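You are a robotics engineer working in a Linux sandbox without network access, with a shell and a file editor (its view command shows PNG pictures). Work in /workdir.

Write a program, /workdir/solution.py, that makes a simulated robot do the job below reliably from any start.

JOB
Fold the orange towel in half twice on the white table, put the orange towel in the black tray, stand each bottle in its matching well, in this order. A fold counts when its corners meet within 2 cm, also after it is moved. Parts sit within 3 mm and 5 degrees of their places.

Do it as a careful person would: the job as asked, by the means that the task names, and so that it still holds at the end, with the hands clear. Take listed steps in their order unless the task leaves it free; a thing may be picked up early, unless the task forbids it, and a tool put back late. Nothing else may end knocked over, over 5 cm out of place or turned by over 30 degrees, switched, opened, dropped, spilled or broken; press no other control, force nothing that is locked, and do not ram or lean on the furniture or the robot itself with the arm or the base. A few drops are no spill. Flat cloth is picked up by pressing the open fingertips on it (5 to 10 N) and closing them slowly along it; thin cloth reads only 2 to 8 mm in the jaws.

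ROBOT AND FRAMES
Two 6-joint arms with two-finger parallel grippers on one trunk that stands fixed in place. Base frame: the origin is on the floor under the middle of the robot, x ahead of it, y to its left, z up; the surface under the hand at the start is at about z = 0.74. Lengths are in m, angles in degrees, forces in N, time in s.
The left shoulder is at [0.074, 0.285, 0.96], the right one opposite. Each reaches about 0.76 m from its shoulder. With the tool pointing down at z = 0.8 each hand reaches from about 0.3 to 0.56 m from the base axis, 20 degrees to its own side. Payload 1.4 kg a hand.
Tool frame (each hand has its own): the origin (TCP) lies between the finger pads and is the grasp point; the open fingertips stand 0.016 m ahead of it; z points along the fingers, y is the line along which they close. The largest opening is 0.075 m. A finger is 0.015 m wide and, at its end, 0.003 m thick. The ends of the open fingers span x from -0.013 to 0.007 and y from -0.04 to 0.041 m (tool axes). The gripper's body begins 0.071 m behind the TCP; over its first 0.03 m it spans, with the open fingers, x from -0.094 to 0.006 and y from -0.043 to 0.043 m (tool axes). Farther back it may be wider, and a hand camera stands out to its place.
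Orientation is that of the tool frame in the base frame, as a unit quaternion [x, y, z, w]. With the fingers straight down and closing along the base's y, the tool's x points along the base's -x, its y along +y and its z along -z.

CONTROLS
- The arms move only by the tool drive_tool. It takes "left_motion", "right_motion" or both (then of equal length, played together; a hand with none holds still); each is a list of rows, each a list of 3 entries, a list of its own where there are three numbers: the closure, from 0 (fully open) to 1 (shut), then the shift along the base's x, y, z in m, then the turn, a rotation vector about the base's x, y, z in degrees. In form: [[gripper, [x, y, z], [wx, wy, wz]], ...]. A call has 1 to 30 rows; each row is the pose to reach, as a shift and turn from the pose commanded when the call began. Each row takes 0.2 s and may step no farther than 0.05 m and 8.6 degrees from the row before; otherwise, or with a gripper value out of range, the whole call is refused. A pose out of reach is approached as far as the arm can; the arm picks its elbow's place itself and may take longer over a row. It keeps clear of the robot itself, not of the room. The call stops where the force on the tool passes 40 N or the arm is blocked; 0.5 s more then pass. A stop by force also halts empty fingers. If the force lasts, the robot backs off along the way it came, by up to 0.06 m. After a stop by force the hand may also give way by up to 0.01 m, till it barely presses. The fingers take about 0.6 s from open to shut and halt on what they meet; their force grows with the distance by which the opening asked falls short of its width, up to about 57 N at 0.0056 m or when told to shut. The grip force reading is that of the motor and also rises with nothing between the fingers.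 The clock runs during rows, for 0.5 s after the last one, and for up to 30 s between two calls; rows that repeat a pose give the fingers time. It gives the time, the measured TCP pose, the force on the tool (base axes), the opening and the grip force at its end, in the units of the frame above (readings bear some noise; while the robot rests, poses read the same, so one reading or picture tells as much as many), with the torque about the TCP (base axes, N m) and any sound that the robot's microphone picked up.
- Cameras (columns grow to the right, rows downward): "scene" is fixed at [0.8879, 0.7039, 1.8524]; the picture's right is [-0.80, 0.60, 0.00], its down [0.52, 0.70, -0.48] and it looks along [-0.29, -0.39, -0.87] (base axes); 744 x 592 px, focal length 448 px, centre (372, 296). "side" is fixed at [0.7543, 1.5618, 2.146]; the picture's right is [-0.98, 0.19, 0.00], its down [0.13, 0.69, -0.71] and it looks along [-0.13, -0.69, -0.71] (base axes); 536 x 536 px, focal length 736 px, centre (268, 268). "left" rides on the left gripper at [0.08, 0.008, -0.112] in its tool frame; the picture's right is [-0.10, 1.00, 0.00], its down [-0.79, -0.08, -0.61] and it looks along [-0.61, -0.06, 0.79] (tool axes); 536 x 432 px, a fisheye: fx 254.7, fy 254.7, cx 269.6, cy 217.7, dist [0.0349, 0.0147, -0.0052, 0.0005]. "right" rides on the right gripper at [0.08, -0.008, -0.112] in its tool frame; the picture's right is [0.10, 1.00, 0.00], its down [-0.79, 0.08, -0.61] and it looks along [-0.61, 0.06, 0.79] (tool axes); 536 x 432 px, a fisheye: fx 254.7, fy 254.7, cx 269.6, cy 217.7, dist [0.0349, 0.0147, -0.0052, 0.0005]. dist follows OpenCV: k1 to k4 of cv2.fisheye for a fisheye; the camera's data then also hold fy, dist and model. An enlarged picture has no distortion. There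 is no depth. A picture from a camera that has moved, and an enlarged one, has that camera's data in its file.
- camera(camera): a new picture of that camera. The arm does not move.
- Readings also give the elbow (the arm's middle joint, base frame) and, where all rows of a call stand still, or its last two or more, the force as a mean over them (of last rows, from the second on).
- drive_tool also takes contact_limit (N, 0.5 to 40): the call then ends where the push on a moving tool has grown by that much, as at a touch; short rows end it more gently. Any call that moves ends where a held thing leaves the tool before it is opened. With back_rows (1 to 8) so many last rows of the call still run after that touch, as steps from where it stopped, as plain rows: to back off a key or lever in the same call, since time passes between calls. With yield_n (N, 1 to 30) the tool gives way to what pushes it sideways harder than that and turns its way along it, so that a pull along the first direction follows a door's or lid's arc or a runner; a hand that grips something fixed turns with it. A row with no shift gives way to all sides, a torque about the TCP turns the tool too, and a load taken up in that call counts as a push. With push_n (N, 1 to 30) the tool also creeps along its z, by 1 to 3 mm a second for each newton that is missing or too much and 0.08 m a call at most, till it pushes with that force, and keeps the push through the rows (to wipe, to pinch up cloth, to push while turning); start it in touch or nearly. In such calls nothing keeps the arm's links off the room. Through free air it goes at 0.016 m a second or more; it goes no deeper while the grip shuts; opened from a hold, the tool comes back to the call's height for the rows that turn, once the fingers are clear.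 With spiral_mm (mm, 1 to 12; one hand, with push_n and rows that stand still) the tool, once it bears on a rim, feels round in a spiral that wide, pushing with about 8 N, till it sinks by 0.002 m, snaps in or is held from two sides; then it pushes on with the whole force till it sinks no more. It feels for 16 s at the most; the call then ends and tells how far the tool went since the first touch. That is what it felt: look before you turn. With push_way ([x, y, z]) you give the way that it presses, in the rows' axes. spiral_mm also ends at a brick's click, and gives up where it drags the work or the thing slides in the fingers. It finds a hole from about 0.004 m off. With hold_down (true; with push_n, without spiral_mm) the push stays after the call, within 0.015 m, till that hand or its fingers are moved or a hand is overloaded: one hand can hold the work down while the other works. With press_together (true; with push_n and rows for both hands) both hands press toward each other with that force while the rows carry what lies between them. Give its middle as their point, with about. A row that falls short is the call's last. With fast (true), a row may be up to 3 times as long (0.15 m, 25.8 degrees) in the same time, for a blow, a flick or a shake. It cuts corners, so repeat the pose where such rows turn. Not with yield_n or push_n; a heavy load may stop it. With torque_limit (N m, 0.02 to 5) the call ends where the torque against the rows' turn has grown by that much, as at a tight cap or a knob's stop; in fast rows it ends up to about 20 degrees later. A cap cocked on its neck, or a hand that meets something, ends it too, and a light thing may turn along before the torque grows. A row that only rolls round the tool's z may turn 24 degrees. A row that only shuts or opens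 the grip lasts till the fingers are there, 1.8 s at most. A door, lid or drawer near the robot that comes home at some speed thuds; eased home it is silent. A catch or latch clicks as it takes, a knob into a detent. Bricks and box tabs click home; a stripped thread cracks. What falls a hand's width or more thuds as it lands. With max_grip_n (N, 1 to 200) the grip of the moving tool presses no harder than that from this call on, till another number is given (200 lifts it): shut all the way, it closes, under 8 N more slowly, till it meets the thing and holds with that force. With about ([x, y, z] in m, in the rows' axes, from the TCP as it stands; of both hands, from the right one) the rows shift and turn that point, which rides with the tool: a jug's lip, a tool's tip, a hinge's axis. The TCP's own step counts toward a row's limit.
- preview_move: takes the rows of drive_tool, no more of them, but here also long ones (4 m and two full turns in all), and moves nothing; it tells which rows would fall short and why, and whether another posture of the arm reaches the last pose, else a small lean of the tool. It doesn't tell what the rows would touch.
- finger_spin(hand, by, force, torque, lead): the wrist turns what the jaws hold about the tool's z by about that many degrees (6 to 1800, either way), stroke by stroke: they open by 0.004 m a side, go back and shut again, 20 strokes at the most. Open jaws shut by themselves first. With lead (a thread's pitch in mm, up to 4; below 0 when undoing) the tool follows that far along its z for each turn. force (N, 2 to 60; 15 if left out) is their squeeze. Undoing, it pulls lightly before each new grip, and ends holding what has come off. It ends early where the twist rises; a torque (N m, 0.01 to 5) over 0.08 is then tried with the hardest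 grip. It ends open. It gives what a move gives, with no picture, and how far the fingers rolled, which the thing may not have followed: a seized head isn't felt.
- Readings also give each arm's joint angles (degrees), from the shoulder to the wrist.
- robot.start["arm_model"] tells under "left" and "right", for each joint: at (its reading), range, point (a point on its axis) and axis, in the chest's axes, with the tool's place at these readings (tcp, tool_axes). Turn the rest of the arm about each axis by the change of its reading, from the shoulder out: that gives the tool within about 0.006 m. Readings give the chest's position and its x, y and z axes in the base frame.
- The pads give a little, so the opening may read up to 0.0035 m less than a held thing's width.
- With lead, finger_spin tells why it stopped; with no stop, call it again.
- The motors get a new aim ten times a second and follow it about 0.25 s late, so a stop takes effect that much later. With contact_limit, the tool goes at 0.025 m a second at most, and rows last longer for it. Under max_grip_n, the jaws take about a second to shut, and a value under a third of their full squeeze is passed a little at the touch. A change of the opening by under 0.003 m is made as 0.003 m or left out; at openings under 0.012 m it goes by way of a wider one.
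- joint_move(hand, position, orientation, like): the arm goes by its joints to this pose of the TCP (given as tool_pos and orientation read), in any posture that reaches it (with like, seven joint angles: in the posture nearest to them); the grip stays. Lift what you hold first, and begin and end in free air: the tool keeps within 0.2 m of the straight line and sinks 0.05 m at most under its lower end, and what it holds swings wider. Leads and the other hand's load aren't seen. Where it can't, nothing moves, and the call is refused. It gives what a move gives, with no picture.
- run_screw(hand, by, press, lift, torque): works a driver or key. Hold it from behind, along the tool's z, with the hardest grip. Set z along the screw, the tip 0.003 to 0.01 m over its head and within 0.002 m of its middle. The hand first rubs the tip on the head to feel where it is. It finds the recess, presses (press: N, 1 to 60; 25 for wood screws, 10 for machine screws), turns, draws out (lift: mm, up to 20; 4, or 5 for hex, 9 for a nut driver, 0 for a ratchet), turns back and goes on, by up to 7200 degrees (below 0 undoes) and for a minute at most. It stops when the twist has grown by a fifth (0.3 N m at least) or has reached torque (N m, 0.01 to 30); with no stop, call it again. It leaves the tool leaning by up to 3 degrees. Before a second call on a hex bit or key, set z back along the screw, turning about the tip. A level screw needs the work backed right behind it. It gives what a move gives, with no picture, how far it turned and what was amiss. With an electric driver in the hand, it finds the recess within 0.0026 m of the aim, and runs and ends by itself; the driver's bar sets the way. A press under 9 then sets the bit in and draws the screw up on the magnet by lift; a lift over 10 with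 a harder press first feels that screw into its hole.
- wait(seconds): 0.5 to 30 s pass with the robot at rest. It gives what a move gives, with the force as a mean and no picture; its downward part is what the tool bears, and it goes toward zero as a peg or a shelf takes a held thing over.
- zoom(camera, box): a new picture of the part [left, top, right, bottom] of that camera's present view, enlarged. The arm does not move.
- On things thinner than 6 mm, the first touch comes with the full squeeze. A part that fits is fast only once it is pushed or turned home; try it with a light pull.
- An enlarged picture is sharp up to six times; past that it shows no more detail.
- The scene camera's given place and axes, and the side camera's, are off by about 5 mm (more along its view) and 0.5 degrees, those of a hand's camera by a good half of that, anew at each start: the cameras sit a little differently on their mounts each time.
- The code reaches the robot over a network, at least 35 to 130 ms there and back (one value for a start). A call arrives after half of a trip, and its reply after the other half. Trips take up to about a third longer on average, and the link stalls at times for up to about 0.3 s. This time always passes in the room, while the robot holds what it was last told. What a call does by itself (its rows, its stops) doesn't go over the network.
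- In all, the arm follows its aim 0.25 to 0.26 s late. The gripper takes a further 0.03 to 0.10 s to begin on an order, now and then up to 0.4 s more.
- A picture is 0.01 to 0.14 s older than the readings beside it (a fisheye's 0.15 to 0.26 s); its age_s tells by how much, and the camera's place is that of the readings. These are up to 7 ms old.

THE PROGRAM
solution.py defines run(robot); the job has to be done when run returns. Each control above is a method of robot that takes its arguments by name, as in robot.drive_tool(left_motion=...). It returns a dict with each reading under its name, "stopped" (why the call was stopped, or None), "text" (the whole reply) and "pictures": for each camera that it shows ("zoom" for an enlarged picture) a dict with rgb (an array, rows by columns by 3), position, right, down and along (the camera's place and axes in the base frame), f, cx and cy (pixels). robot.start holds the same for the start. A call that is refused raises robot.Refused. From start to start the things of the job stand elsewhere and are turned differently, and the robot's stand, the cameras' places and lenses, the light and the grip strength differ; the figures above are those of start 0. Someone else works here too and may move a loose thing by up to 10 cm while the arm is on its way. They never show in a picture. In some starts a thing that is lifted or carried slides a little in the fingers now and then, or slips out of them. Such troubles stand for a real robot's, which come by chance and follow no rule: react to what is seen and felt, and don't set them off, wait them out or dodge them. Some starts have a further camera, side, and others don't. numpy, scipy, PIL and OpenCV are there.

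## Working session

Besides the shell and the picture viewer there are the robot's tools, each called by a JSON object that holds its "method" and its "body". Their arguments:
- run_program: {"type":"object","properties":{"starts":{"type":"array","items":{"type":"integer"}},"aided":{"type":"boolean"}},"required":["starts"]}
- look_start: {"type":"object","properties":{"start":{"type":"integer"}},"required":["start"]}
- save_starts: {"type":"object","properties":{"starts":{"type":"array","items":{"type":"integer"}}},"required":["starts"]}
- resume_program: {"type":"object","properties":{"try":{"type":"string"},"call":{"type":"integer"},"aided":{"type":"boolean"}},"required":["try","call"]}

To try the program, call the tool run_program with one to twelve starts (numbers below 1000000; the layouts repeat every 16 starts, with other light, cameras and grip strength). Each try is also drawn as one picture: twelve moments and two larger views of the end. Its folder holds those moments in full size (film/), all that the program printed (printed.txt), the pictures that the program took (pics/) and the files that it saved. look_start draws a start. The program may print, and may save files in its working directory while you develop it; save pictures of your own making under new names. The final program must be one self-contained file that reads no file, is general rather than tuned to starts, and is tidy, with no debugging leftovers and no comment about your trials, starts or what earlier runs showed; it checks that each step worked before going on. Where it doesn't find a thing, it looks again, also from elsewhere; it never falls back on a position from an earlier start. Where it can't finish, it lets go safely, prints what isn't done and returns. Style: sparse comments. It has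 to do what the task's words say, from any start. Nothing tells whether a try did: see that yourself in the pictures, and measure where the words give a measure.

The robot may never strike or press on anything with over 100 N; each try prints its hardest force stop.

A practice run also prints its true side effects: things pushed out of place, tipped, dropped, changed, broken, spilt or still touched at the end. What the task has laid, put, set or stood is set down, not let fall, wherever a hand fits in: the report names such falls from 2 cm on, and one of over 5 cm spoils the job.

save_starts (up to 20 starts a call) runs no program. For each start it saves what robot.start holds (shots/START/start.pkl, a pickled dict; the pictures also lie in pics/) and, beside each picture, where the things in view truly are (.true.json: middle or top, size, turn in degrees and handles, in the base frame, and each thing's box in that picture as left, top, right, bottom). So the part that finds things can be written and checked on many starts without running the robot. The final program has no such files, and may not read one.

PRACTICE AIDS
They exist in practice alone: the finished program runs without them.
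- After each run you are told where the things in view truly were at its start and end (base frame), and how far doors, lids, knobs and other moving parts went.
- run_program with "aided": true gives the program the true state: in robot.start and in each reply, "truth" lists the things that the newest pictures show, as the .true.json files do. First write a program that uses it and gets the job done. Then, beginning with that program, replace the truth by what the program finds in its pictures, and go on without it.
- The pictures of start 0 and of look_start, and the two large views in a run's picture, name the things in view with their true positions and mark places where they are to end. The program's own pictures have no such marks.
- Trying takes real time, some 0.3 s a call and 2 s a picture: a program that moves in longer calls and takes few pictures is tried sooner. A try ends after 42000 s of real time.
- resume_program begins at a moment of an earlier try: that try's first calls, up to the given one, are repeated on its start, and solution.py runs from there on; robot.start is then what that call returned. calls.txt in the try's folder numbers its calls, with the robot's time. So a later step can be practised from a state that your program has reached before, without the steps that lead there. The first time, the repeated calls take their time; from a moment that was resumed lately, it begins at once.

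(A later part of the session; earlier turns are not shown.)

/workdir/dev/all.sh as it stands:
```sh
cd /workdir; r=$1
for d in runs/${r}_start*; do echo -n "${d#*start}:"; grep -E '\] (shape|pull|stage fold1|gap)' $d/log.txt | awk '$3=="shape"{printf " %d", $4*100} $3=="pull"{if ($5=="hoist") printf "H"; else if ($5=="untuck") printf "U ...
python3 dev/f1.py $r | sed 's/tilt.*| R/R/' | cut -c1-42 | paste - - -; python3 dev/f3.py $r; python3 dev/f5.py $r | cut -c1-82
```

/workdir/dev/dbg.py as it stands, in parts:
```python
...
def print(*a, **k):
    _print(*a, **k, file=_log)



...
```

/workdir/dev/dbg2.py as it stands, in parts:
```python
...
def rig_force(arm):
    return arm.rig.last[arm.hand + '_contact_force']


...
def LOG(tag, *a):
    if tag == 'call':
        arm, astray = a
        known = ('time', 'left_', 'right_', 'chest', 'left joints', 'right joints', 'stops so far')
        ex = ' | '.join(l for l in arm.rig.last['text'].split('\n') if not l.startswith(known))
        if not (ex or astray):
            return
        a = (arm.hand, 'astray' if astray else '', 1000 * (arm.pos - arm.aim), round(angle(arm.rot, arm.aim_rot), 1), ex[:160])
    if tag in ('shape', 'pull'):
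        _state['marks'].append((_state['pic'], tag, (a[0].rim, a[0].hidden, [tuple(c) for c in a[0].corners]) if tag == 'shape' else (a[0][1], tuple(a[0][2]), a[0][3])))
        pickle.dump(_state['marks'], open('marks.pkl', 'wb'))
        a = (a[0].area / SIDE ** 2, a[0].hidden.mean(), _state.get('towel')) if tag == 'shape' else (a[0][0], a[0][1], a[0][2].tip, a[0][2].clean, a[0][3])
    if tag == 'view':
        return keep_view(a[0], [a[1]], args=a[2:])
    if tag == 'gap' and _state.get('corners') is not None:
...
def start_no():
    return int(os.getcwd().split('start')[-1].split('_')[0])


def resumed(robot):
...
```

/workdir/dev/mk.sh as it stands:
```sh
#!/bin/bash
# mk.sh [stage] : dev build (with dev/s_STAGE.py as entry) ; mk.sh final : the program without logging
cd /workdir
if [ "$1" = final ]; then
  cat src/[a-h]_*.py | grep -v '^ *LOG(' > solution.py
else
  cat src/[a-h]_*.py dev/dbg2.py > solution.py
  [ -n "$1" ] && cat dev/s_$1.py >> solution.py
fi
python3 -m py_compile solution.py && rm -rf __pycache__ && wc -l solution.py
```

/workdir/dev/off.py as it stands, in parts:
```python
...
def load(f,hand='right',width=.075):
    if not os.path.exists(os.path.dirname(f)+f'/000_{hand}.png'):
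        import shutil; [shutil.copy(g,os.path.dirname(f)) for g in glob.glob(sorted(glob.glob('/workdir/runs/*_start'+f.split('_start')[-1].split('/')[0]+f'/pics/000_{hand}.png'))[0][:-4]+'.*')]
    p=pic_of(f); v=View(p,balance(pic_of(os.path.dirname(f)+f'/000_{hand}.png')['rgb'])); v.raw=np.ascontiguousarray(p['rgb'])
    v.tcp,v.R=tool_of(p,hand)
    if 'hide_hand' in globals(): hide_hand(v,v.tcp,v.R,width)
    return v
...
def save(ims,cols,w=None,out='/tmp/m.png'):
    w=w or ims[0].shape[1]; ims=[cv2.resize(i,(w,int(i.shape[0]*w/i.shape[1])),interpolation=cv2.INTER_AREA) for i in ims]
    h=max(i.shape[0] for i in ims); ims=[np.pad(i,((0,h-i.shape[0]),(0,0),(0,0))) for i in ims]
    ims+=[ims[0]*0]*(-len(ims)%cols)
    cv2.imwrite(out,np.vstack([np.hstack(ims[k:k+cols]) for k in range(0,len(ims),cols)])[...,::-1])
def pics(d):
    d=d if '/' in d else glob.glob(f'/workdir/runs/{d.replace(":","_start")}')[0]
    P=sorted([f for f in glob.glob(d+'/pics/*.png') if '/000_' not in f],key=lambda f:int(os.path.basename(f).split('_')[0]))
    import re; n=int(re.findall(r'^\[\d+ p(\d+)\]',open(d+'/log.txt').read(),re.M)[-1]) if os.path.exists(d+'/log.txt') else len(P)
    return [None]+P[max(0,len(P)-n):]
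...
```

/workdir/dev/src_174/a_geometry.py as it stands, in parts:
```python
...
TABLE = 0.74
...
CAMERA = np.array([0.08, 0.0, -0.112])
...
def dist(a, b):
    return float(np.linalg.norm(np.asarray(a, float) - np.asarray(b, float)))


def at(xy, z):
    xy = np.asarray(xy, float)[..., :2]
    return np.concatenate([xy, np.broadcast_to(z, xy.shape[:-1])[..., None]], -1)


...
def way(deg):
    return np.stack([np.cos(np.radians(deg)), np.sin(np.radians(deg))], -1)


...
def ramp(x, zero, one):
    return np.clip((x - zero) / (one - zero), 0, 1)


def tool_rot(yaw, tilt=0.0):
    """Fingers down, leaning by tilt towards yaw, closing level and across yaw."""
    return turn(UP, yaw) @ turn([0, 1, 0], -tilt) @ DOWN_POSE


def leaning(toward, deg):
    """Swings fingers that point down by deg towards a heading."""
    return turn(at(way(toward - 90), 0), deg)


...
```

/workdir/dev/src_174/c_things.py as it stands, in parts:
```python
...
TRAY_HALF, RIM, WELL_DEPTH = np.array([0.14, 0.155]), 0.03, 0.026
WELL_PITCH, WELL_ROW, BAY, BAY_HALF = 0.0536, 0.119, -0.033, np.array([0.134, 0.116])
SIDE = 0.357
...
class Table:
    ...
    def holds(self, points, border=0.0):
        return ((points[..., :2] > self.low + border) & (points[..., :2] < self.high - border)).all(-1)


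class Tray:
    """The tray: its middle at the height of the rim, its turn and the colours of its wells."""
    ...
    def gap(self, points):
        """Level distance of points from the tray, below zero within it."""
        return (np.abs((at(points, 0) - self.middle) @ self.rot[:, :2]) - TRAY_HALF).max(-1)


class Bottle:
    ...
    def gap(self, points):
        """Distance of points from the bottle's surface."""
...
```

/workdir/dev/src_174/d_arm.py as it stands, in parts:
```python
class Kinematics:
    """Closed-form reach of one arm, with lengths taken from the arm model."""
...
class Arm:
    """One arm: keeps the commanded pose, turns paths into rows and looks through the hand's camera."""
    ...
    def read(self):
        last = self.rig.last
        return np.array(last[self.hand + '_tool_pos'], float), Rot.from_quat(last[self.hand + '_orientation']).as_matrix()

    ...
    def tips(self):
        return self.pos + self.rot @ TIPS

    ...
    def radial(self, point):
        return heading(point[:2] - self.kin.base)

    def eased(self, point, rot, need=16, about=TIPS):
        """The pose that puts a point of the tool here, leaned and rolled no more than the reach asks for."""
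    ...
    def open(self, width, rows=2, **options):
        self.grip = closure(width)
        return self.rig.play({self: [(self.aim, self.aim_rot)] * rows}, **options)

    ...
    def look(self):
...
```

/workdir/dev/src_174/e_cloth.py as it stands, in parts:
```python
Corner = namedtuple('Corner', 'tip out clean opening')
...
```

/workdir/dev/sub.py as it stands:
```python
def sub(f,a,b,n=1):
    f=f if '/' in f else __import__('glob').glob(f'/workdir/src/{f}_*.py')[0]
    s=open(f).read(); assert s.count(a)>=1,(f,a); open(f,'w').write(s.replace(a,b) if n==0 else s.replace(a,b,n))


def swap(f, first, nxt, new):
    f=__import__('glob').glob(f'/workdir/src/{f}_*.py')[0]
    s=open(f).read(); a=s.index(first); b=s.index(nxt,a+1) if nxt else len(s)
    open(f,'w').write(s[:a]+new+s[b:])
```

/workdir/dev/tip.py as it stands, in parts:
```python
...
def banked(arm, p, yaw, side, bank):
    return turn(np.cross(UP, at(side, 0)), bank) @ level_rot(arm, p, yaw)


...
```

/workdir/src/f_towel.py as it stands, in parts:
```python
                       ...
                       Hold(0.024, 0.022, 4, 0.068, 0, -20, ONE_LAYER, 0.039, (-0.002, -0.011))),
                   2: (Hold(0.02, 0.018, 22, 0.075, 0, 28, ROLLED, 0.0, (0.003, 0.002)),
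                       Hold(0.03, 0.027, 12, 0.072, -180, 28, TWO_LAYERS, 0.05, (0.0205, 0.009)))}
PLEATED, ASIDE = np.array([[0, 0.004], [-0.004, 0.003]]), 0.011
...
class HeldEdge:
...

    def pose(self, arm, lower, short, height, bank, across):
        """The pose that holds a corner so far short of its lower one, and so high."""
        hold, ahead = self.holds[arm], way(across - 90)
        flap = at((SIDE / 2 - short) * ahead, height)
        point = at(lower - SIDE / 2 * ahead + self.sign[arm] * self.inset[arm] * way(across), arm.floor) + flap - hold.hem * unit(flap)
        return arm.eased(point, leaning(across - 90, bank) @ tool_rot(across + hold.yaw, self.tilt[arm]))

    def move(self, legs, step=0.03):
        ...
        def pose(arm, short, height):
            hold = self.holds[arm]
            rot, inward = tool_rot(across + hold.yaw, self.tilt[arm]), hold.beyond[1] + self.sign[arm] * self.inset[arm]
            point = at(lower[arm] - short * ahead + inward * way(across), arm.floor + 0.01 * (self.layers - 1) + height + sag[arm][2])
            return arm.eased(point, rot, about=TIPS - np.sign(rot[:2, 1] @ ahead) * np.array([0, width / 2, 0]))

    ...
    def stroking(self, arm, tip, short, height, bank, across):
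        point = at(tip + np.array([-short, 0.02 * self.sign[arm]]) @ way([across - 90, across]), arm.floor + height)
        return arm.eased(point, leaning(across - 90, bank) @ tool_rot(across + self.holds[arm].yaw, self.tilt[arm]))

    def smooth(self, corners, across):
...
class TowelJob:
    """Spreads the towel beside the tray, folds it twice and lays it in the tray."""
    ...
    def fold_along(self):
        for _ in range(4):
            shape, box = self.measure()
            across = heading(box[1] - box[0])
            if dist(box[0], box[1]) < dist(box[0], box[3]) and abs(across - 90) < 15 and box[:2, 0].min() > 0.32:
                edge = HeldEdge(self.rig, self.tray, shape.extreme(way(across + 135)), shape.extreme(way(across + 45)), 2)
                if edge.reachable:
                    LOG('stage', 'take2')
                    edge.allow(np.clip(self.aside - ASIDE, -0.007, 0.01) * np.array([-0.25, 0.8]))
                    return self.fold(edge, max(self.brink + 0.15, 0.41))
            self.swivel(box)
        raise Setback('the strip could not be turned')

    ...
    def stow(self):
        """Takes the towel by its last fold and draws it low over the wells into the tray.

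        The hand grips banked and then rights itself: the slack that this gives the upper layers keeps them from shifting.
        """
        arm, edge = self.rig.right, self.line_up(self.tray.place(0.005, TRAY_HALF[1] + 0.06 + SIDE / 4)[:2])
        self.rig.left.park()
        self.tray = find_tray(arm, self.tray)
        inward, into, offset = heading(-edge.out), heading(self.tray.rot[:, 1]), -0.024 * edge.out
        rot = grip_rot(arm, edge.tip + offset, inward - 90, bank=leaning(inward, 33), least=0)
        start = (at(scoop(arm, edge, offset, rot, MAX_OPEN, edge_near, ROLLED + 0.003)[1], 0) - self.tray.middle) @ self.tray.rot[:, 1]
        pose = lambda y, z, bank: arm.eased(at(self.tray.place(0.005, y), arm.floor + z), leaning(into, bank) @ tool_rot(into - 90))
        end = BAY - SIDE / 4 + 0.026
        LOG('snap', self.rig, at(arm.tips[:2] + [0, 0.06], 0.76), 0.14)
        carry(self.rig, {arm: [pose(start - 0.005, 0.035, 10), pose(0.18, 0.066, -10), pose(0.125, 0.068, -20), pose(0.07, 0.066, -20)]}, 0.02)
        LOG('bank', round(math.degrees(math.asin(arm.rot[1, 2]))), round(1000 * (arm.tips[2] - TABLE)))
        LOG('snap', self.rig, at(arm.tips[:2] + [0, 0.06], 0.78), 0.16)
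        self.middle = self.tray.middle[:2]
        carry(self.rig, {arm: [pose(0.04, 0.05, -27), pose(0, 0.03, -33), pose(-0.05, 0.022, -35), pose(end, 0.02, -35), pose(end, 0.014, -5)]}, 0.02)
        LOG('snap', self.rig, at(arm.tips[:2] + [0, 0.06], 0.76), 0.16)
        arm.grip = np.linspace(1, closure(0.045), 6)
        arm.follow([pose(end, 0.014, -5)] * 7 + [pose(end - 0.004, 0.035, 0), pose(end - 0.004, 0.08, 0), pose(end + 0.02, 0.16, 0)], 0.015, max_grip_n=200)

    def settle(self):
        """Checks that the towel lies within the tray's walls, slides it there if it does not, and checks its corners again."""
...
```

```bash
cd /workdir; cat > /tmp/v.py <<'E'
exec(open('/workdir/dev/off.py').read())
ims=[]
for a,ns in (('179:334',(62,63)),('179:344',(75,76)),('179:341',(72,73))):
    P=pics(a)
    for i in ns:
        ims.append(np.ascontiguousarray(cv2.resize(cv2.imread(P[i])[...,::-1],(520,416),interpolation=cv2.INTER_AREA)))
save(ims,2)
E
python3 /tmp/v.py
```

```text
(no output)
```

View /tmp/m.png

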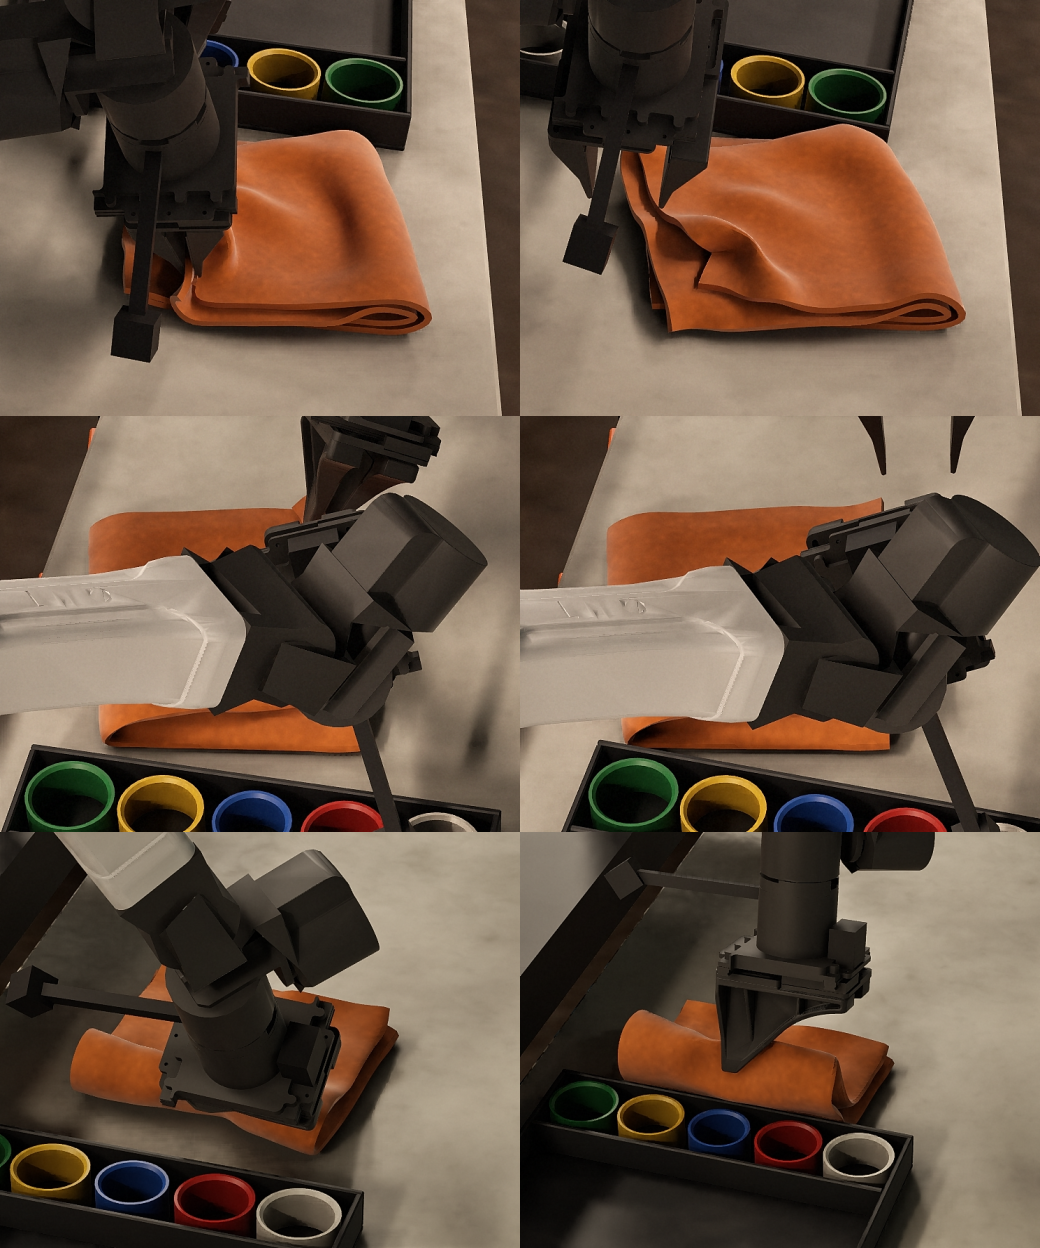

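```bash
cd /workdir; python3 - <<'E'
exec(open('dev/sub.py').read())
sub('f','''        end = BAY - SIDE / 4 + 0.026
''','''        end, high = BAY - SIDE / 4 + 0.026, 0.075 + 0.015 * ramp(arm.width, 0.01, 0.014)
''')
sub('f','''[pose(start - 0.005, 0.035, 10), pose(0.18, 0.066, -10), pose(0.125, 0.068, -20), pose(0.07, 0.066, -20)]''','''[pose(start - 0.005, 0.035, 10), pose(0.18, high, -10), pose(0.125, high + 0.004, -20), pose(0.07, 0.07, -20)]''')
E
cat > dev/s_q.py <<'E'


def stage(robot):
    global scoop, find_tray
    rig, tray = resumed(robot)
    job = TowelJob(rig, tray)
    arm = rig.right
    if start_no() == 341:
        arm.grip, arm.floor = 1.0, 0.7444
        keep = find_tray
        tip = arm.tips[:2]
        job.line_up = lambda place: Corner(tip - [0, 0.03], way(-90), 0.0, 180.0)
        scoop = lambda *a: (tip, tip)
        find_tray = lambda arm, known: known
        rig.left.park = lambda: None
        job.stow()
        find_tray = keep
        job.settle()
    else:
        for a in (rig.left, rig.right):
            LOG('at', a.hand, 1000 * a.tips, rig_force(a), rig.last[a.hand + '_wrist_torque'], 1000 * (a.pos + a.rot @ CAMERA), rig.last[a.hand + '_joint angles'])
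        arm.look()
        robot.camera(camera='scene')
        v = robot.start['pictures'].get('side')
        if v:
            q = np.array([v['right'], v['down'], v['along']]) @ (arm.tips + [0, -0.05, 0.03] - v['position'])
            c, h = np.array([v['cx'], v['cy']]) + v['f'] * q[:2] / q[2], 0.2 * v['f'] / q[2]
            robot.zoom(camera='side', box=[int(c[0] - h), int(c[1] - h), int(c[0] + h), int(c[1] + h)])
        LOG('snap', rig, arm.tips + [0, -0.08, 0.02], 0.17)
E
bash dev/mk.sh q; grep -n "^ *25[0-2]\b\|^ *27[7-9]\b" runs/179_start341/calls.txt | cut -c1-120; grep -n "^ *\(329\|33[0-1]\)\b" runs/179_start344/calls.txt | cut -c1-200
```

```text
2277 solution.py
250:250 385.0 s drive_tool
251:251 386.1 s wait
252:252 386.2 s camera
277:277 419.1 s drive_tool
278:278 420.2 s drive_tool
279:279 420.3 s zoom
329:329 491.3 s camera
330:330 493.0 s drive_tool
331:331 493.2 s zoom
```

{"method": "resume_program", "body": {"try": "179_start344", "call": 330, "aided": true}}

```text
start 344: the program ran to its end; ended at 496 s after 6 calls; force stops 0; side effects: pk tray is still touched; pk towel is still touched; picture: runs/180_start344/film.png
truly, at the start (base frame, m): orange towel middle [0.514, 0.331, 0.757], its own corners [[0.42, 0.381, 0.743], [0.425, 0.267, 0.743], [0.696, 0.282, 0.746], [0.507, 0.446, 0.744]], 37% lying open; white table top [0.6, 0.165, 0.74], turned -90.0 degrees; black tray top [0.42, -0.058, 0.744], turned -90.0 degrees; glaze bottle middle [0.317, -0.303, 0.795], turned -42.0 degrees; polish bottle middle [0.559, -0.305, 0.795], turned 73.0 degrees; sealant bottle middle [0.497, -0.231, 0.79], turned 166.0 degrees; compound bottle middle [0.666, -0.306, 0.79], turned -68.0 degrees; wax bottle middle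 [0.35, -0.231, 0.785], turned 157.0 degrees; black tray middle [0.42, -0.025, 0.755], turned -90.0 degrees; timing belt middle [0.48, -0.685, 0.751], turned 0.0 degrees
truly, at the end (base frame, m): orange towel middle [0.376, 0.265, 0.754], its own corners [[0.44, 0.356, 0.743], [0.454, 0.352, 0.745], [0.424, 0.36, 0.77], [0.391, 0.356, 0.764]], 27% lying open; white table top [0.6, 0.165, 0.74], turned -90.0 degrees; black tray top [0.421, -0.057, 0.744], turned -90.0 degrees; glaze bottle middle [0.317, -0.303, 0.795], turned -42.0 degrees; polish bottle middle [0.559, -0.305, 0.795], turned 73.0 degrees; sealant bottle middle [0.497, -0.231, 0.79], turned 166.0 degrees; compound bottle middle [0.666, -0.306, 0.79], turned -68.0 degrees; wax bottle middle [0.35, -0.231, 0.785], turned 157.0 degrees; black tray middle [0.421, -0.024, 0.755], turned -90.0 degrees
```

```bash
cd /workdir; cat runs/180_start344/log.txt; ls runs/180_start344/pics; python3 - <<'E'
import glob,cv2,numpy as np
fs=[f for f in sorted(glob.glob('/workdir/runs/180_start344/pics/*.png')) if '/000_' not in f]
ims=[cv2.resize(cv2.imread(f),(600,480)) for f in fs][-4:]
while len(ims)<4: ims.append(ims[0]*0)
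cv2.imwrite('/tmp/m.png',np.vstack([np.hstack(ims[:2]),np.hstack(ims[2:])]))
E
```

```text
[0 p0] at left [400.5 334.4 762.9] (-0.4000 -3.1000 1.8000) (0.0000 -0.1000 -0.0600) [400.3 472.5 824. ] (-14.8000 50.7000 0.0000 84.5000 68.1000 59.2000 -95.3000)
[0 p0] at right [447.  231.4 793.6] (-3.9000 1.1000 3.9000) (-0.5200 0.0400 -0.2200) [497.   89.2 785.6] (44.2000 74.3000 0.0000 43.0000 18.3000 41.4000 -47.1000)
   raw [[440, 356, 743], [454, 352, 745], [424, 360, 770], [391, 356, 764]]
[5 p4] snap ALL 63 (440 356 743) ((14 -4 2) (-49 0 21) (-16 4 27))
[5 p4] end 495.3000
376_right.json
376_right.png
377_scene.json
377_scene.png
378_zoom.json
378_zoom.png
379_zoom.json
379_zoom.png
```

View /tmp/m.png

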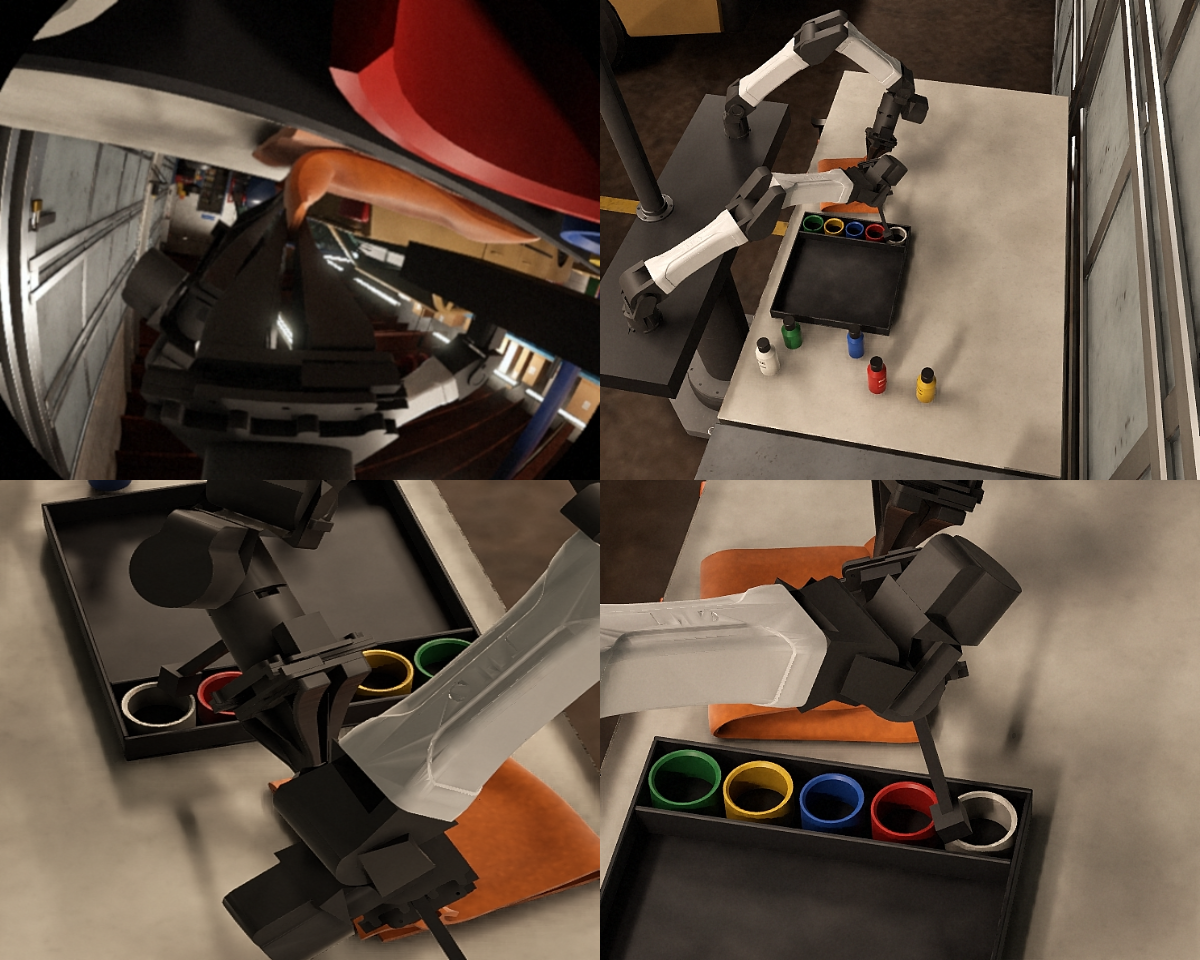

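{"method": "resume_program", "body": {"try": "179_start341", "call": 278, "aided": true}}

```text
start 341: the program ran to its end; ended at 444 s after 16 calls; force stops 0; side effects: none; picture: runs/181_start341/film.png
truly, at the start (base frame, m): orange towel middle [0.368, 0.237, 0.761], its own corners [[0.336, 0.307, 0.743], [0.25, 0.215, 0.743], [0.524, 0.147, 0.746], [0.393, 0.35, 0.746]], 30% lying open; white table top [0.5, 0.015, 0.74], turned -90.0 degrees; black tray top [0.32, -0.208, 0.744], turned -90.0 degrees; glaze bottle middle [0.297, -0.411, 0.795], turned -22.0 degrees; polish bottle middle [0.202, -0.494, 0.795], turned -43.0 degrees; sealant bottle middle [0.614, -0.326, 0.79], turned 104.0 degrees; compound bottle middle [0.535, -0.355, 0.79], turned 24.0 degrees; wax bottle middle [0.464, -0.414, 0.785], turned -92.0 degrees; black tray middle [0.32, -0.175, 0.755], turned -90.0 degrees; timing belt middle [0.38, -0.835, 0.751], turned 0.0 degrees
truly, at the end (base frame, m): orange towel middle [0.297, -0.231, 0.757], its own corners [[0.192, -0.172, 0.759], [0.193, -0.166, 0.753], [0.195, -0.175, 0.747], [0.197, -0.171, 0.771]], 25% lying open; white table top [0.5, 0.015, 0.74], turned -90.0 degrees; black tray top [0.32, -0.208, 0.744], turned -90.0 degrees; glaze bottle middle [0.297, -0.411, 0.795], turned -22.0 degrees; polish bottle middle [0.202, -0.494, 0.795], turned -43.0 degrees; sealant bottle middle [0.614, -0.326, 0.79], turned 104.0 degrees; compound bottle middle [0.535, -0.355, 0.79], turned 24.0 degrees; wax bottle middle [0.464, -0.414, 0.785], turned -92.0 degrees; black tray middle [0.32, -0.175, 0.755], turned -90.0 degrees
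```

```bash
cd /workdir; cat dev/off.py | head -50; grep -h "tips" runs/17[79]_start*/log.txt | awk 'NR>0' | grep -E " 2[6-9]\) " | cut -c1-110 | head -30; grep -E "bank|snap" runs/181_start341/log.txt
```

```text
import sys,json,glob,os,pickle,time
exec(''.join(open(f).read() for f in sorted(glob.glob('/workdir/src/[a-h]*.py'))))
np.set_printoptions(precision=4,suppress=True,linewidth=200)
def pic_of(f):
    j=json.load(open(f[:-4]+'.json')); j['rgb']=cv2.imread(f)[...,::-1]; return j
def tool_of(pic,hand):
    s=1 if hand=='right' else -1
    r,a=unit([0.10*s,1.0,0]),unit([-0.61,0.06*s,0.79]); a=unit(a-r*(a@r)); M=np.array([r,np.cross(a,r),a]).T
    R=np.array([pic['right'],pic['down'],pic['along']]).T@M.T
    return np.array(pic['position'])-R@[.08,-.008*s,-.112],R
def load(f,hand='right',width=.075):
    if not os.path.exists(os.path.dirname(f)+f'/000_{hand}.png'):
        import shutil; [shutil.copy(g,os.path.dirname(f)) for g in glob.glob(sorted(glob.glob('/workdir/runs/*_start'+f.split('_start')[-1].split('/')[0]+f'/pics/000_{hand}.png'))[0][:-4]+'.*')]
    p=pic_of(f); v=View(p,balance(pic_of(os.path.dirname(f)+f'/000_{hand}.png')['rgb'])); v.raw=np.ascontiguousarray(p['rgb'])
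    v.tcp,v.R=tool_of(p,hand)
    if 'hide_hand' in globals(): hide_hand(v,v.tcp,v.R,width)
    return v
def draw(v,lines,im=None,col=(0,255,255),k=1):
    im=cv2.resize(v.raw,None,fx=k,fy=k,interpolation=cv2.INTER_CUBIC) if im is None else im
    for p,s in lines: cv2.polylines(im,[(((v.project(p)+.5)*k-.5)*8).astype(np.int32)],False,col,1,cv2.LINE_AA,3)
    return im
def save(ims,cols,w=None,out='/tmp/m.png'):
    w=w or ims[0].shape[1]; ims=[cv2.resize(i,(w,int(i.shape[0]*w/i.shape[1])),interpolation=cv2.INTER_AREA) for i in ims]
    h=max(i.shape[0] for i in ims); ims=[np.pad(i,((0,h-i.shape[0]),(0,0),(0,0))) for i in ims]
    ims+=[ims[0]*0]*(-len(ims)%cols)
    cv2.imwrite(out,np.vstack([np.hstack(ims[k:k+cols]) for k in range(0,len(ims),cols)])[...,::-1])
def pics(d):
    d=d if '/' in d else glob.glob(f'/workdir/runs/{d.replace(":","_start")}')[0]
    P=sorted([f for f in glob.glob(d+'/pics/*.png') if '/000_' not in f],key=lambda f:int(os.path.basename(f).split('_')[0]))
    import re; n=int(re.findall(r'^\[\d+ p(\d+)\]',open(d+'/log.txt').read(),re.M)[-1]) if os.path.exists(d+'/log.txt') else len(P)
    return [None]+P[max(0,len(P)-n):]
LOG=lambda *a: None
def calibrated(f,s,hand='right',width=.075):
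    """A saved picture as a View in the calibrated frame."""
    v=load(f,hand,width); arms,tray=pickle.load(open(f'/workdir/dev/starts/{s}_cal.pkl','rb')); st=pickle.load(open(f'/workdir/dev/starts/{s}.pkl','rb'))
    k=Kinematics(st['arm_model'][hand],np.array([0,0,.96])); p,R=k.offset_pose(v.tcp,v.R,arms[hand][0])
    v.pos,v.rot,v.tcp,v.R=p+R@((v.pos-v.tcp)@v.R+arms[hand][1]),R@v.R.T@v.rot,p,R
    v.tray=Tray(tray['middle'],0); vars(v.tray).update(tray)
    return v
[221 p56] tips (([-12.9  18.2  27.1] 0.0032 -11 28) ([-33.6 -36.9  22.4] 0.0061 -26 28))
[622 p124] tips (([-9.9 25.  35.4] 0.0037 -11 27) ([-37.5 -20.1  20.7] 0.0060 -18 28))
[227 p55] tips (([-13.7  30.   33.4] 0.0038 -13 27) ([-37.1 -29.4  22. ] 0.0064 -26 29))
[233 p56] tips (([-13.4  29.3  31.6] 0.0036 -9 28) ([-36.6 -34.2  23.2] 0.0070 -21 29))
[229 p57] tips (([-8.5 28.9 29.1] 0.0036 -18 28) ([-38.4 -27.3  21. ] 0.0061 -26 28))
[212 p53] tips (([-15.8  33.3  30.9] 0.0042 -16 28) ([-33.7 -31.2  20.5] 0.0062 -25 28))
[230 p57] tips (([-16.8  33.7  32.4] 0.0041 -14 28) ([-35.5 -28.6  19.7] 0.0063 -25 29))
[379 p75] tips (([-50.4   7.4  14.4] 0.0051 -17 27) ([-53.9 -30.5  13. ] 0.0057 -23 0))
[452 p96] tips (([-16.5  31.6  36.7] 0.0039 -9 27) ([-35.9 -27.5  21.4] 0.0066 -16 29))
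[331 p72] tips (([-15.4  36.   30.4] 0.0040 -14 28) ([-37.3 -28.5  23.1] 0.0067 -21 29))
[264 p64] tips (([-18.7  36.2  36.9] 0.0036 -7 28) ([-34.  -32.2  20.5] 0.0063 -18 29))
[247 p62] tips (([-15.6  37.6  34.4] 0.0039 -6 28) ([-37.  -30.1  21.1] 0.0062 -15 29))
[238 p60] tips (([-7.9 30.4 38.2] 0.0041 -6 27) ([-42.3 -24.9  22.2] 0.0063 -15 28))
[219 p55] tips (([-17.7  36.2  33.6] 0.0041 -4 28) ([-38.4 -27.5  22.6] 0.0060 -22 28))
[251 p61] tips (([-7.1 31.8 43.3] 0.0035 -3 28) ([-39.3 -13.2  19.9] 0.0043 -11 29))
[210 p53] tips (([-14.1  33.   30.4] 0.0040 -16 28) ([-39.9 -26.3  20.9] 0.0135 -25 29))
[248 p60] tips (([-16.4  42.7  32.6] 0.0034 -17 28) ([-36.7 -29.   20.5] 0.0079 -24 28))
[270 p56] tips (([-48.4   8.3  16. ] 0.0046 -16 28) ([-52.7 -36.7  14.6] 0.0043 -25 -1))
[343 p77] tips (([-11.6  31.9  34.8] 0.0037 -11 28) ([-41.7 -20.7  19.7] 0.0059 -18 28))
[325 p63] tips (([-45.8  11.1  16. ] 0.0044 -14 28) ([-50.6 -35.2  19. ] 0.0057 -18 -1))
[391 p82] tips (([-15.8  31.9  30.3] 0.0026 -8 28) ([-37.7 -28.8  20.9] 0.0062 -22 29))
[227 p57] tips (([-10.8  29.8  29.4] 0.0038 -17 27) ([-40.9 -20.7  19.3] 0.0063 -25 29))
[330 p74] tips (([-21.   36.6  43.9] 0.0041 -2 29) ([-38.7 -26.9  21. ] 0.0059 -19 29))
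[373 p84] tips (([-16.1  34.1  30.4] 0.0037 -11 28) ([-36.9 -29.4  20.9] 0.0061 -23 29))
[222 p56] tips (([-16.4  38.3  33.4] 0.0038 -2 28) ([-41.  -21.4  22. ] 0.0065 -16 29))
[1 p1] snap ALL 15 (248 204 743) ((1 9 6) (-2 2 12) (6 -5 24))
[2 p1] bank -20 72
[3 p2] snap ALL 11 (225 5 746) ((1 6 3) (-2 6 18) (3 11 34))
[5 p3] snap ALL 9 (200 -181 747) ((-2 9 6) (-4 4 12) (1 3 24))
[12 p6] snap ALL 9 (195 -175 747) ((-2 9 6) (-3 3 12) (2 4 24))
```

```bash
cd /workdir; cat > dev/f18.py <<'E'
# right camera height at fold-2 landing
exec(open('/workdir/dev/off.py').read())
import re
class R: pass
def arm_of(s,hand):
    arms,tray=pickle.load(open(f'/workdir/dev/starts/{s}_cal.pkl','rb')); st=pickle.load(open(f'/workdir/dev/starts/{s}.pkl','rb'))
    a=Arm.__new__(Arm); a.kin=Kinematics(st['arm_model'][hand],np.array([0,0,.96])); a.offsets=arms[hand][0]
    t=Tray(tray['middle'],0); vars(t).update(tray); return a,t
for r in sys.argv[1:]:
  for d in sorted(glob.glob(f'/workdir/runs/{r}_start*')):
    s=int(d.split('start')[1]); L=open(d+'/log.txt').read()
    if 'stage take2' not in L: continue
    L=L.split('stage take2')[-1]
    m=re.findall(r'lower right \[(\S+)\s+(\S+)\s*\] \(',L); t=re.findall(r'tips \(\(\[(.*?)\] \S+ (\S+)',L)
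    if not t: continue
    a,tray=arm_of(s,'right'); g=np.array(m[-1],float)+[0.02,0.022]
    out=[]
    for bank in (-30,-20,-10,0):
        pos,rot=a.eased(at(g,TABLE+0.0255),leaning(0,bank)@tool_rot(90,28)); c=pos+rot@CAMERA
        out.append(f'{1000*(c[2]-TABLE):3.0f}/{math.degrees(math.asin(rot[0,2])):3.0f}/{math.degrees(math.asin(rot[1,2])):3.0f}/g{1000*tray.gap(c):3.0f}')
    print(s,s%16,f'{dist(g,a.kin.base):.3f} {a.radial(g):3.0f}','  '.join(out),'| tipz',t[-1][0].split()[-1],'bank',t[-1][1])
E
python3 dev/f18.py 177 179
```

```text
320 0 0.552  48  62/-16/ 41/g-56   82/-12/ 35/g-63   97/ -8/ 29/g-57  101/  0/ 28/g-54 | tipz 27.1 bank -11
322 2 0.627  54  33/-12/ 53/g  0   50/ -6/ 48/g-11   66/ -0/ 42/g-22   77/  6/ 38/g-32 | tipz 35.4 bank -11
323 3 0.564  48  59/-15/ 43/g-68   75/-10/ 38/g-64   90/ -5/ 32/g-58  101/  0/ 28/g-53 | tipz 33.4 bank -13
324 4 0.568  40  58/ -9/ 45/g-66   73/ -6/ 39/g-63   86/ -2/ 34/g-58  101/  0/ 28/g-51 | tipz 31.6 bank -9
325 5 0.516  44  73/-18/ 37/g -8   91/-15/ 31/g-13  100/ -9/ 28/g-22  101/  0/ 28/g-35 | tipz 29.1 bank -18
326 6 0.551  47  63/-15/ 41/g-64   82/-12/ 35/g-59   97/ -8/ 29/g-52  101/  0/ 28/g-50 | tipz 30.9 bank -16
327 7 0.590  51  50/-14/ 46/g-51   66/ -8/ 41/g-61   82/ -4/ 36/g-61   94/  2/ 31/g-55 | tipz 32.4 bank -14
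328 8 0.632  53  30/-11/ 54/g-72   46/ -5/ 50/g-72   62/  1/ 44/g-70   78/  6/ 38/g-65 | tipz 36.7 bank -9
329 9 0.552  40  62/-12/ 42/g-62   79/ -9/ 37/g-58   92/ -5/ 32/g-53  101/  0/ 28/g-48 | tipz 30.4 bank -14
330 10 0.634  54  29/-11/ 55/g -8   45/ -5/ 50/g-21   62/  1/ 44/g-31   77/  6/ 38/g-41 | tipz 36.9 bank -7
331 11 0.640  47  28/ -6/ 57/g-63   44/ -1/ 51/g-62   58/  4/ 45/g-60   72/  9/ 40/g-56 | tipz 34.4 bank -6
332 12 0.644  48  23/ -5/ 58/g-74   40/ -0/ 53/g-73   58/  4/ 46/g-70   71/  9/ 40/g-66 | tipz 38.2 bank -6
333 13 0.572  40  55/ -8/ 46/g-67   70/ -5/ 40/g-63   86/ -2/ 34/g-58   98/  1/ 29/g-52 | tipz 33.6 bank -4
334 14 0.650  46  21/ -4/ 59/g-66   38/  1/ 54/g-67   55/  5/ 47/g-64   68/ 10/ 41/g-60 | tipz 43.3 bank -3
335 15 0.593  51  46/-13/ 48/g-50   66/ -8/ 42/g-60   82/ -4/ 36/g-60   94/  2/ 31/g-55 | tipz 30.4 bank -16
336 0 0.555  48  62/-16/ 41/g-58   78/-11/ 37/g-55   93/ -7/ 31/g-49  101/  0/ 28/g-45 | tipz 32.6 bank -17
338 2 0.629  54  29/-11/ 55/g -0   50/ -6/ 48/g-12   66/ -0/ 42/g-22   77/  6/ 38/g-32 | tipz 34.8 bank -11
340 4 0.571  40  57/ -9/ 45/g-65   73/ -6/ 39/g-61   86/ -2/ 34/g-56   98/  1/ 29/g-50 | tipz 30.3 bank -8
341 5 0.516  44  73/-18/ 37/g -5   91/-15/ 31/g-11  100/ -9/ 28/g-20  101/  0/ 28/g-33 | tipz 29.4 bank -17
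344 8 0.637  54  26/-10/ 56/g-64   46/ -5/ 50/g-64   62/  1/ 44/g-62   73/  7/ 39/g-58 | tipz 43.9 bank -2
345 9 0.554  41  62/-12/ 42/g-59   78/ -9/ 37/g-55   92/ -5/ 32/g-50  101/  0/ 28/g-45 | tipz 30.4 bank -11
347 11 0.640  47  28/ -6/ 56/g-65   45/ -1/ 51/g-65   58/  4/ 45/g-63   72/  9/ 40/g-58 | tipz 33.4 bank -2
```

```bash
cd /workdir; sed -e "s/if 'stage take2' not in L: continue/if 'stage fold1' not in L: continue/; s/L=L.split('stage take2')\[-1\]/L=L.split('stage take2')[0].split('stage fold1')[-1]/; s/(\\\\S+)',L)\$/(\\\\S+) (-?\\\\d+)',L)/; s/+\[0.02,0.022\]/+[-0.03,0.012]/; s/TABLE+0.0255/TABLE+0.014/; s/tool_rot(90,28)/tool_rot(90,float(t[-1][2]))/; s/'bank',t\[-1\]\[1\]/'bank',t[-1][1:]/" dev/f18.py > dev/f19.py; python3 dev/f19.py 177 179; grep -h "lower right \[0" runs/179_start344/log.txt | head
```

```text
320 0 0.514  50  81/-18/ 28/g-70   96/-13/ 23/g-63  111/ -8/ 18/g-53  115/  0/ 16/g-50 | tipz 10.9 bank ('-19', '16')
322 2 0.593  56  33/-18/ 48/g-42   52/-13/ 42/g-49   66/ -7/ 38/g-56   71/  0/ 36/g-64 | tipz 14.8 bank ('-19', '36')
323 3 0.531  49  76/-16/ 31/g-73   91/-11/ 26/g-66  105/ -6/ 20/g-58  115/  0/ 16/g-50 | tipz 13.3 bank ('-16', '16')
324 4 0.533  40  71/-12/ 34/g-76   86/ -9/ 29/g-70   98/ -5/ 24/g-63  107/  0/ 20/g-57 | tipz 12.9 bank ('-14', '20')
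325 5 0.477  46 108/-18/ 16/g-36  121/-13/ 11/g-42  131/ -7/  7/g-34  136/  0/  4/g-28 | tipz 14.4 bank ('-14', '4')
326 6 0.518  48  91/-13/ 25/g-64  105/ -8/ 20/g-57  118/ -3/ 14/g-47  126/  3/ 10/g-39 | tipz 13. bank ('-15', '7')
327 7 0.551  53  63/-17/ 36/g-78   80/-11/ 31/g-73   96/ -6/ 25/g-65  107/  0/ 20/g-57 | tipz 11.7 bank ('-18', '20')
328 8 0.602  55  34/-14/ 48/g-85   52/ -8/ 43/g-83   69/ -3/ 37/g-79   80/  3/ 32/g-74 | tipz 14.4 bank ('-17', '27')
329 9 0.516  41  68/-16/ 35/g-76   84/-13/ 29/g-70   97/ -9/ 24/g-63   98/  0/ 24/g-63 | tipz 13.1 bank ('-18', '24')
330 10 0.591  56  33/-18/ 48/g-50   52/-13/ 42/g-57   66/ -7/ 38/g-64   71/  0/ 36/g-73 | tipz 17.8 bank ('-15', '36')
331 11 0.601  47  25/-11/ 52/g-87   44/ -6/ 46/g-86   59/ -2/ 41/g-82   73/  2/ 35/g-77 | tipz 17. bank ('-6', '32')
332 12 0.612  49  34/ -9/ 49/g-87   52/ -4/ 43/g-84   67/  1/ 37/g-79   77/  7/ 33/g-74 | tipz 17. bank ('-6', '24')
333 13 0.537  40  49/-15/ 43/g-83   66/-12/ 37/g-79   79/ -8/ 32/g-74   80/  0/ 32/g-74 | tipz 14.5 bank ('-16', '32')
334 14 0.613  47  22/-10/ 53/g-88   40/ -6/ 48/g-86   55/ -1/ 42/g-83   69/  3/ 36/g-78 | tipz 16.3 bank ('-7', '32')
335 15 0.553  53  63/-17/ 36/g-79   80/-11/ 31/g-73   93/ -5/ 26/g-67  107/  0/ 20/g-58 | tipz 17.6 bank ('-15', '20')
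336 0 0.511  50  93/-15/ 24/g-62  107/-10/ 19/g-55  120/ -5/ 13/g-45  129/  1/  9/g-36 | tipz 16. bank ('-20', '7')
338 2 0.596  56  38/-16/ 46/g-37   56/-10/ 41/g-48   70/ -4/ 36/g-58   82/  2/ 31/g-67 | tipz 16. bank ('-16', '28')
340 4 0.534  41  56/-14/ 40/g-81   72/-11/ 34/g-76   86/ -7/ 29/g-70   89/  0/ 28/g-69 | tipz 16. bank ('-14', '28')
341 5 0.478  46 108/-16/ 16/g-35  121/-12/ 11/g-44  132/ -7/  6/g-33  138/  0/  3/g-26 | tipz 13.3 bank ('-13', '3')
344 8 0.601  55  29/-15/ 50/g-86   47/-10/ 44/g-85   64/ -5/ 38/g-80   76/  1/ 34/g-76 | tipz 16.6 bank ('-16', '32')
345 9 0.516  41 102/ -8/ 21/g-59  115/ -5/ 16/g-50  125/ -1/ 11/g-41  131/  5/  7/g-33 | tipz 15.8 bank ('-7', '3')
347 11 0.603  47  25/-11/ 52/g-87   44/ -6/ 46/g-86   59/ -2/ 41/g-82   73/  2/ 35/g-77 | tipz 14.9 bank ('-8', '32')
[243 p49] lower right [0.4375 0.1789] (([0.4477 0.185 ] 1.0000))
[321 p71] lower right [0.4175 0.1914] ()
```

```bash
cd /workdir; python3 - <<'E'
exec(open('dev/sub.py').read())
sub('f','''    def pose(self, arm, lower, short, height, bank, across):''','''    def banked(self, arm, point, bank, across):
        """The hand's pose at a point, leaning back and aside no farther than keeps its camera above the tray."""
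        for less in range(0, 25, 2):
            rot = leaning(across - 90, bank + less) @ tool_rot(across + self.holds[arm].yaw, self.tilt[arm] - less)
            pos, rot = arm.eased(point, rot)
            if (pos + rot @ CAMERA)[2] > arm.floor + RIM + 0.026:
                break
        return pos, rot

    def pose(self, arm, lower, short, height, bank, across):''')
sub('f','''        return arm.eased(point, leaning(across - 90, bank) @ tool_rot(across + hold.yaw, self.tilt[arm]))
''','''        return self.banked(arm, point, bank, across)
''')
sub('f','''        return arm.eased(point, leaning(across - 90, bank) @ tool_rot(across + self.holds[arm].yaw, self.tilt[arm]))
''','''        return self.banked(arm, point, bank, across)
''')
sub('f','(0.003, 0.002))','(0.003, 0.001))')
sub('f','(0.0205, 0.009)','(0.0215, 0.008)')
sub('f','np.clip(self.aside - ASIDE, -0.007, 0.01) * np.array([-0.25, 0.8])','np.clip(self.aside - ASIDE, -0.007, 0.007) * np.array([-0.25, 0.6])')
s=open('dev/dbg2.py').read()
s=s.replace('''        if not (ex or astray):
''','''        eye = arm.pos + arm.rot @ CAMERA
        if eye[2] - arm.floor < 0.05:
            ex = f'LOWCAM {(1000 * (eye - [0, 0, arm.floor])).round()} ' + ex
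        if not (ex or astray):
''')
open('dev/dbg2.py','w').write(s)
E
sed -i 's/force on|traymoved/force on|traymoved|LOWCAM/' dev/all.sh; bash dev/mk.sh tw3
```

```text
2267 solution.py
```

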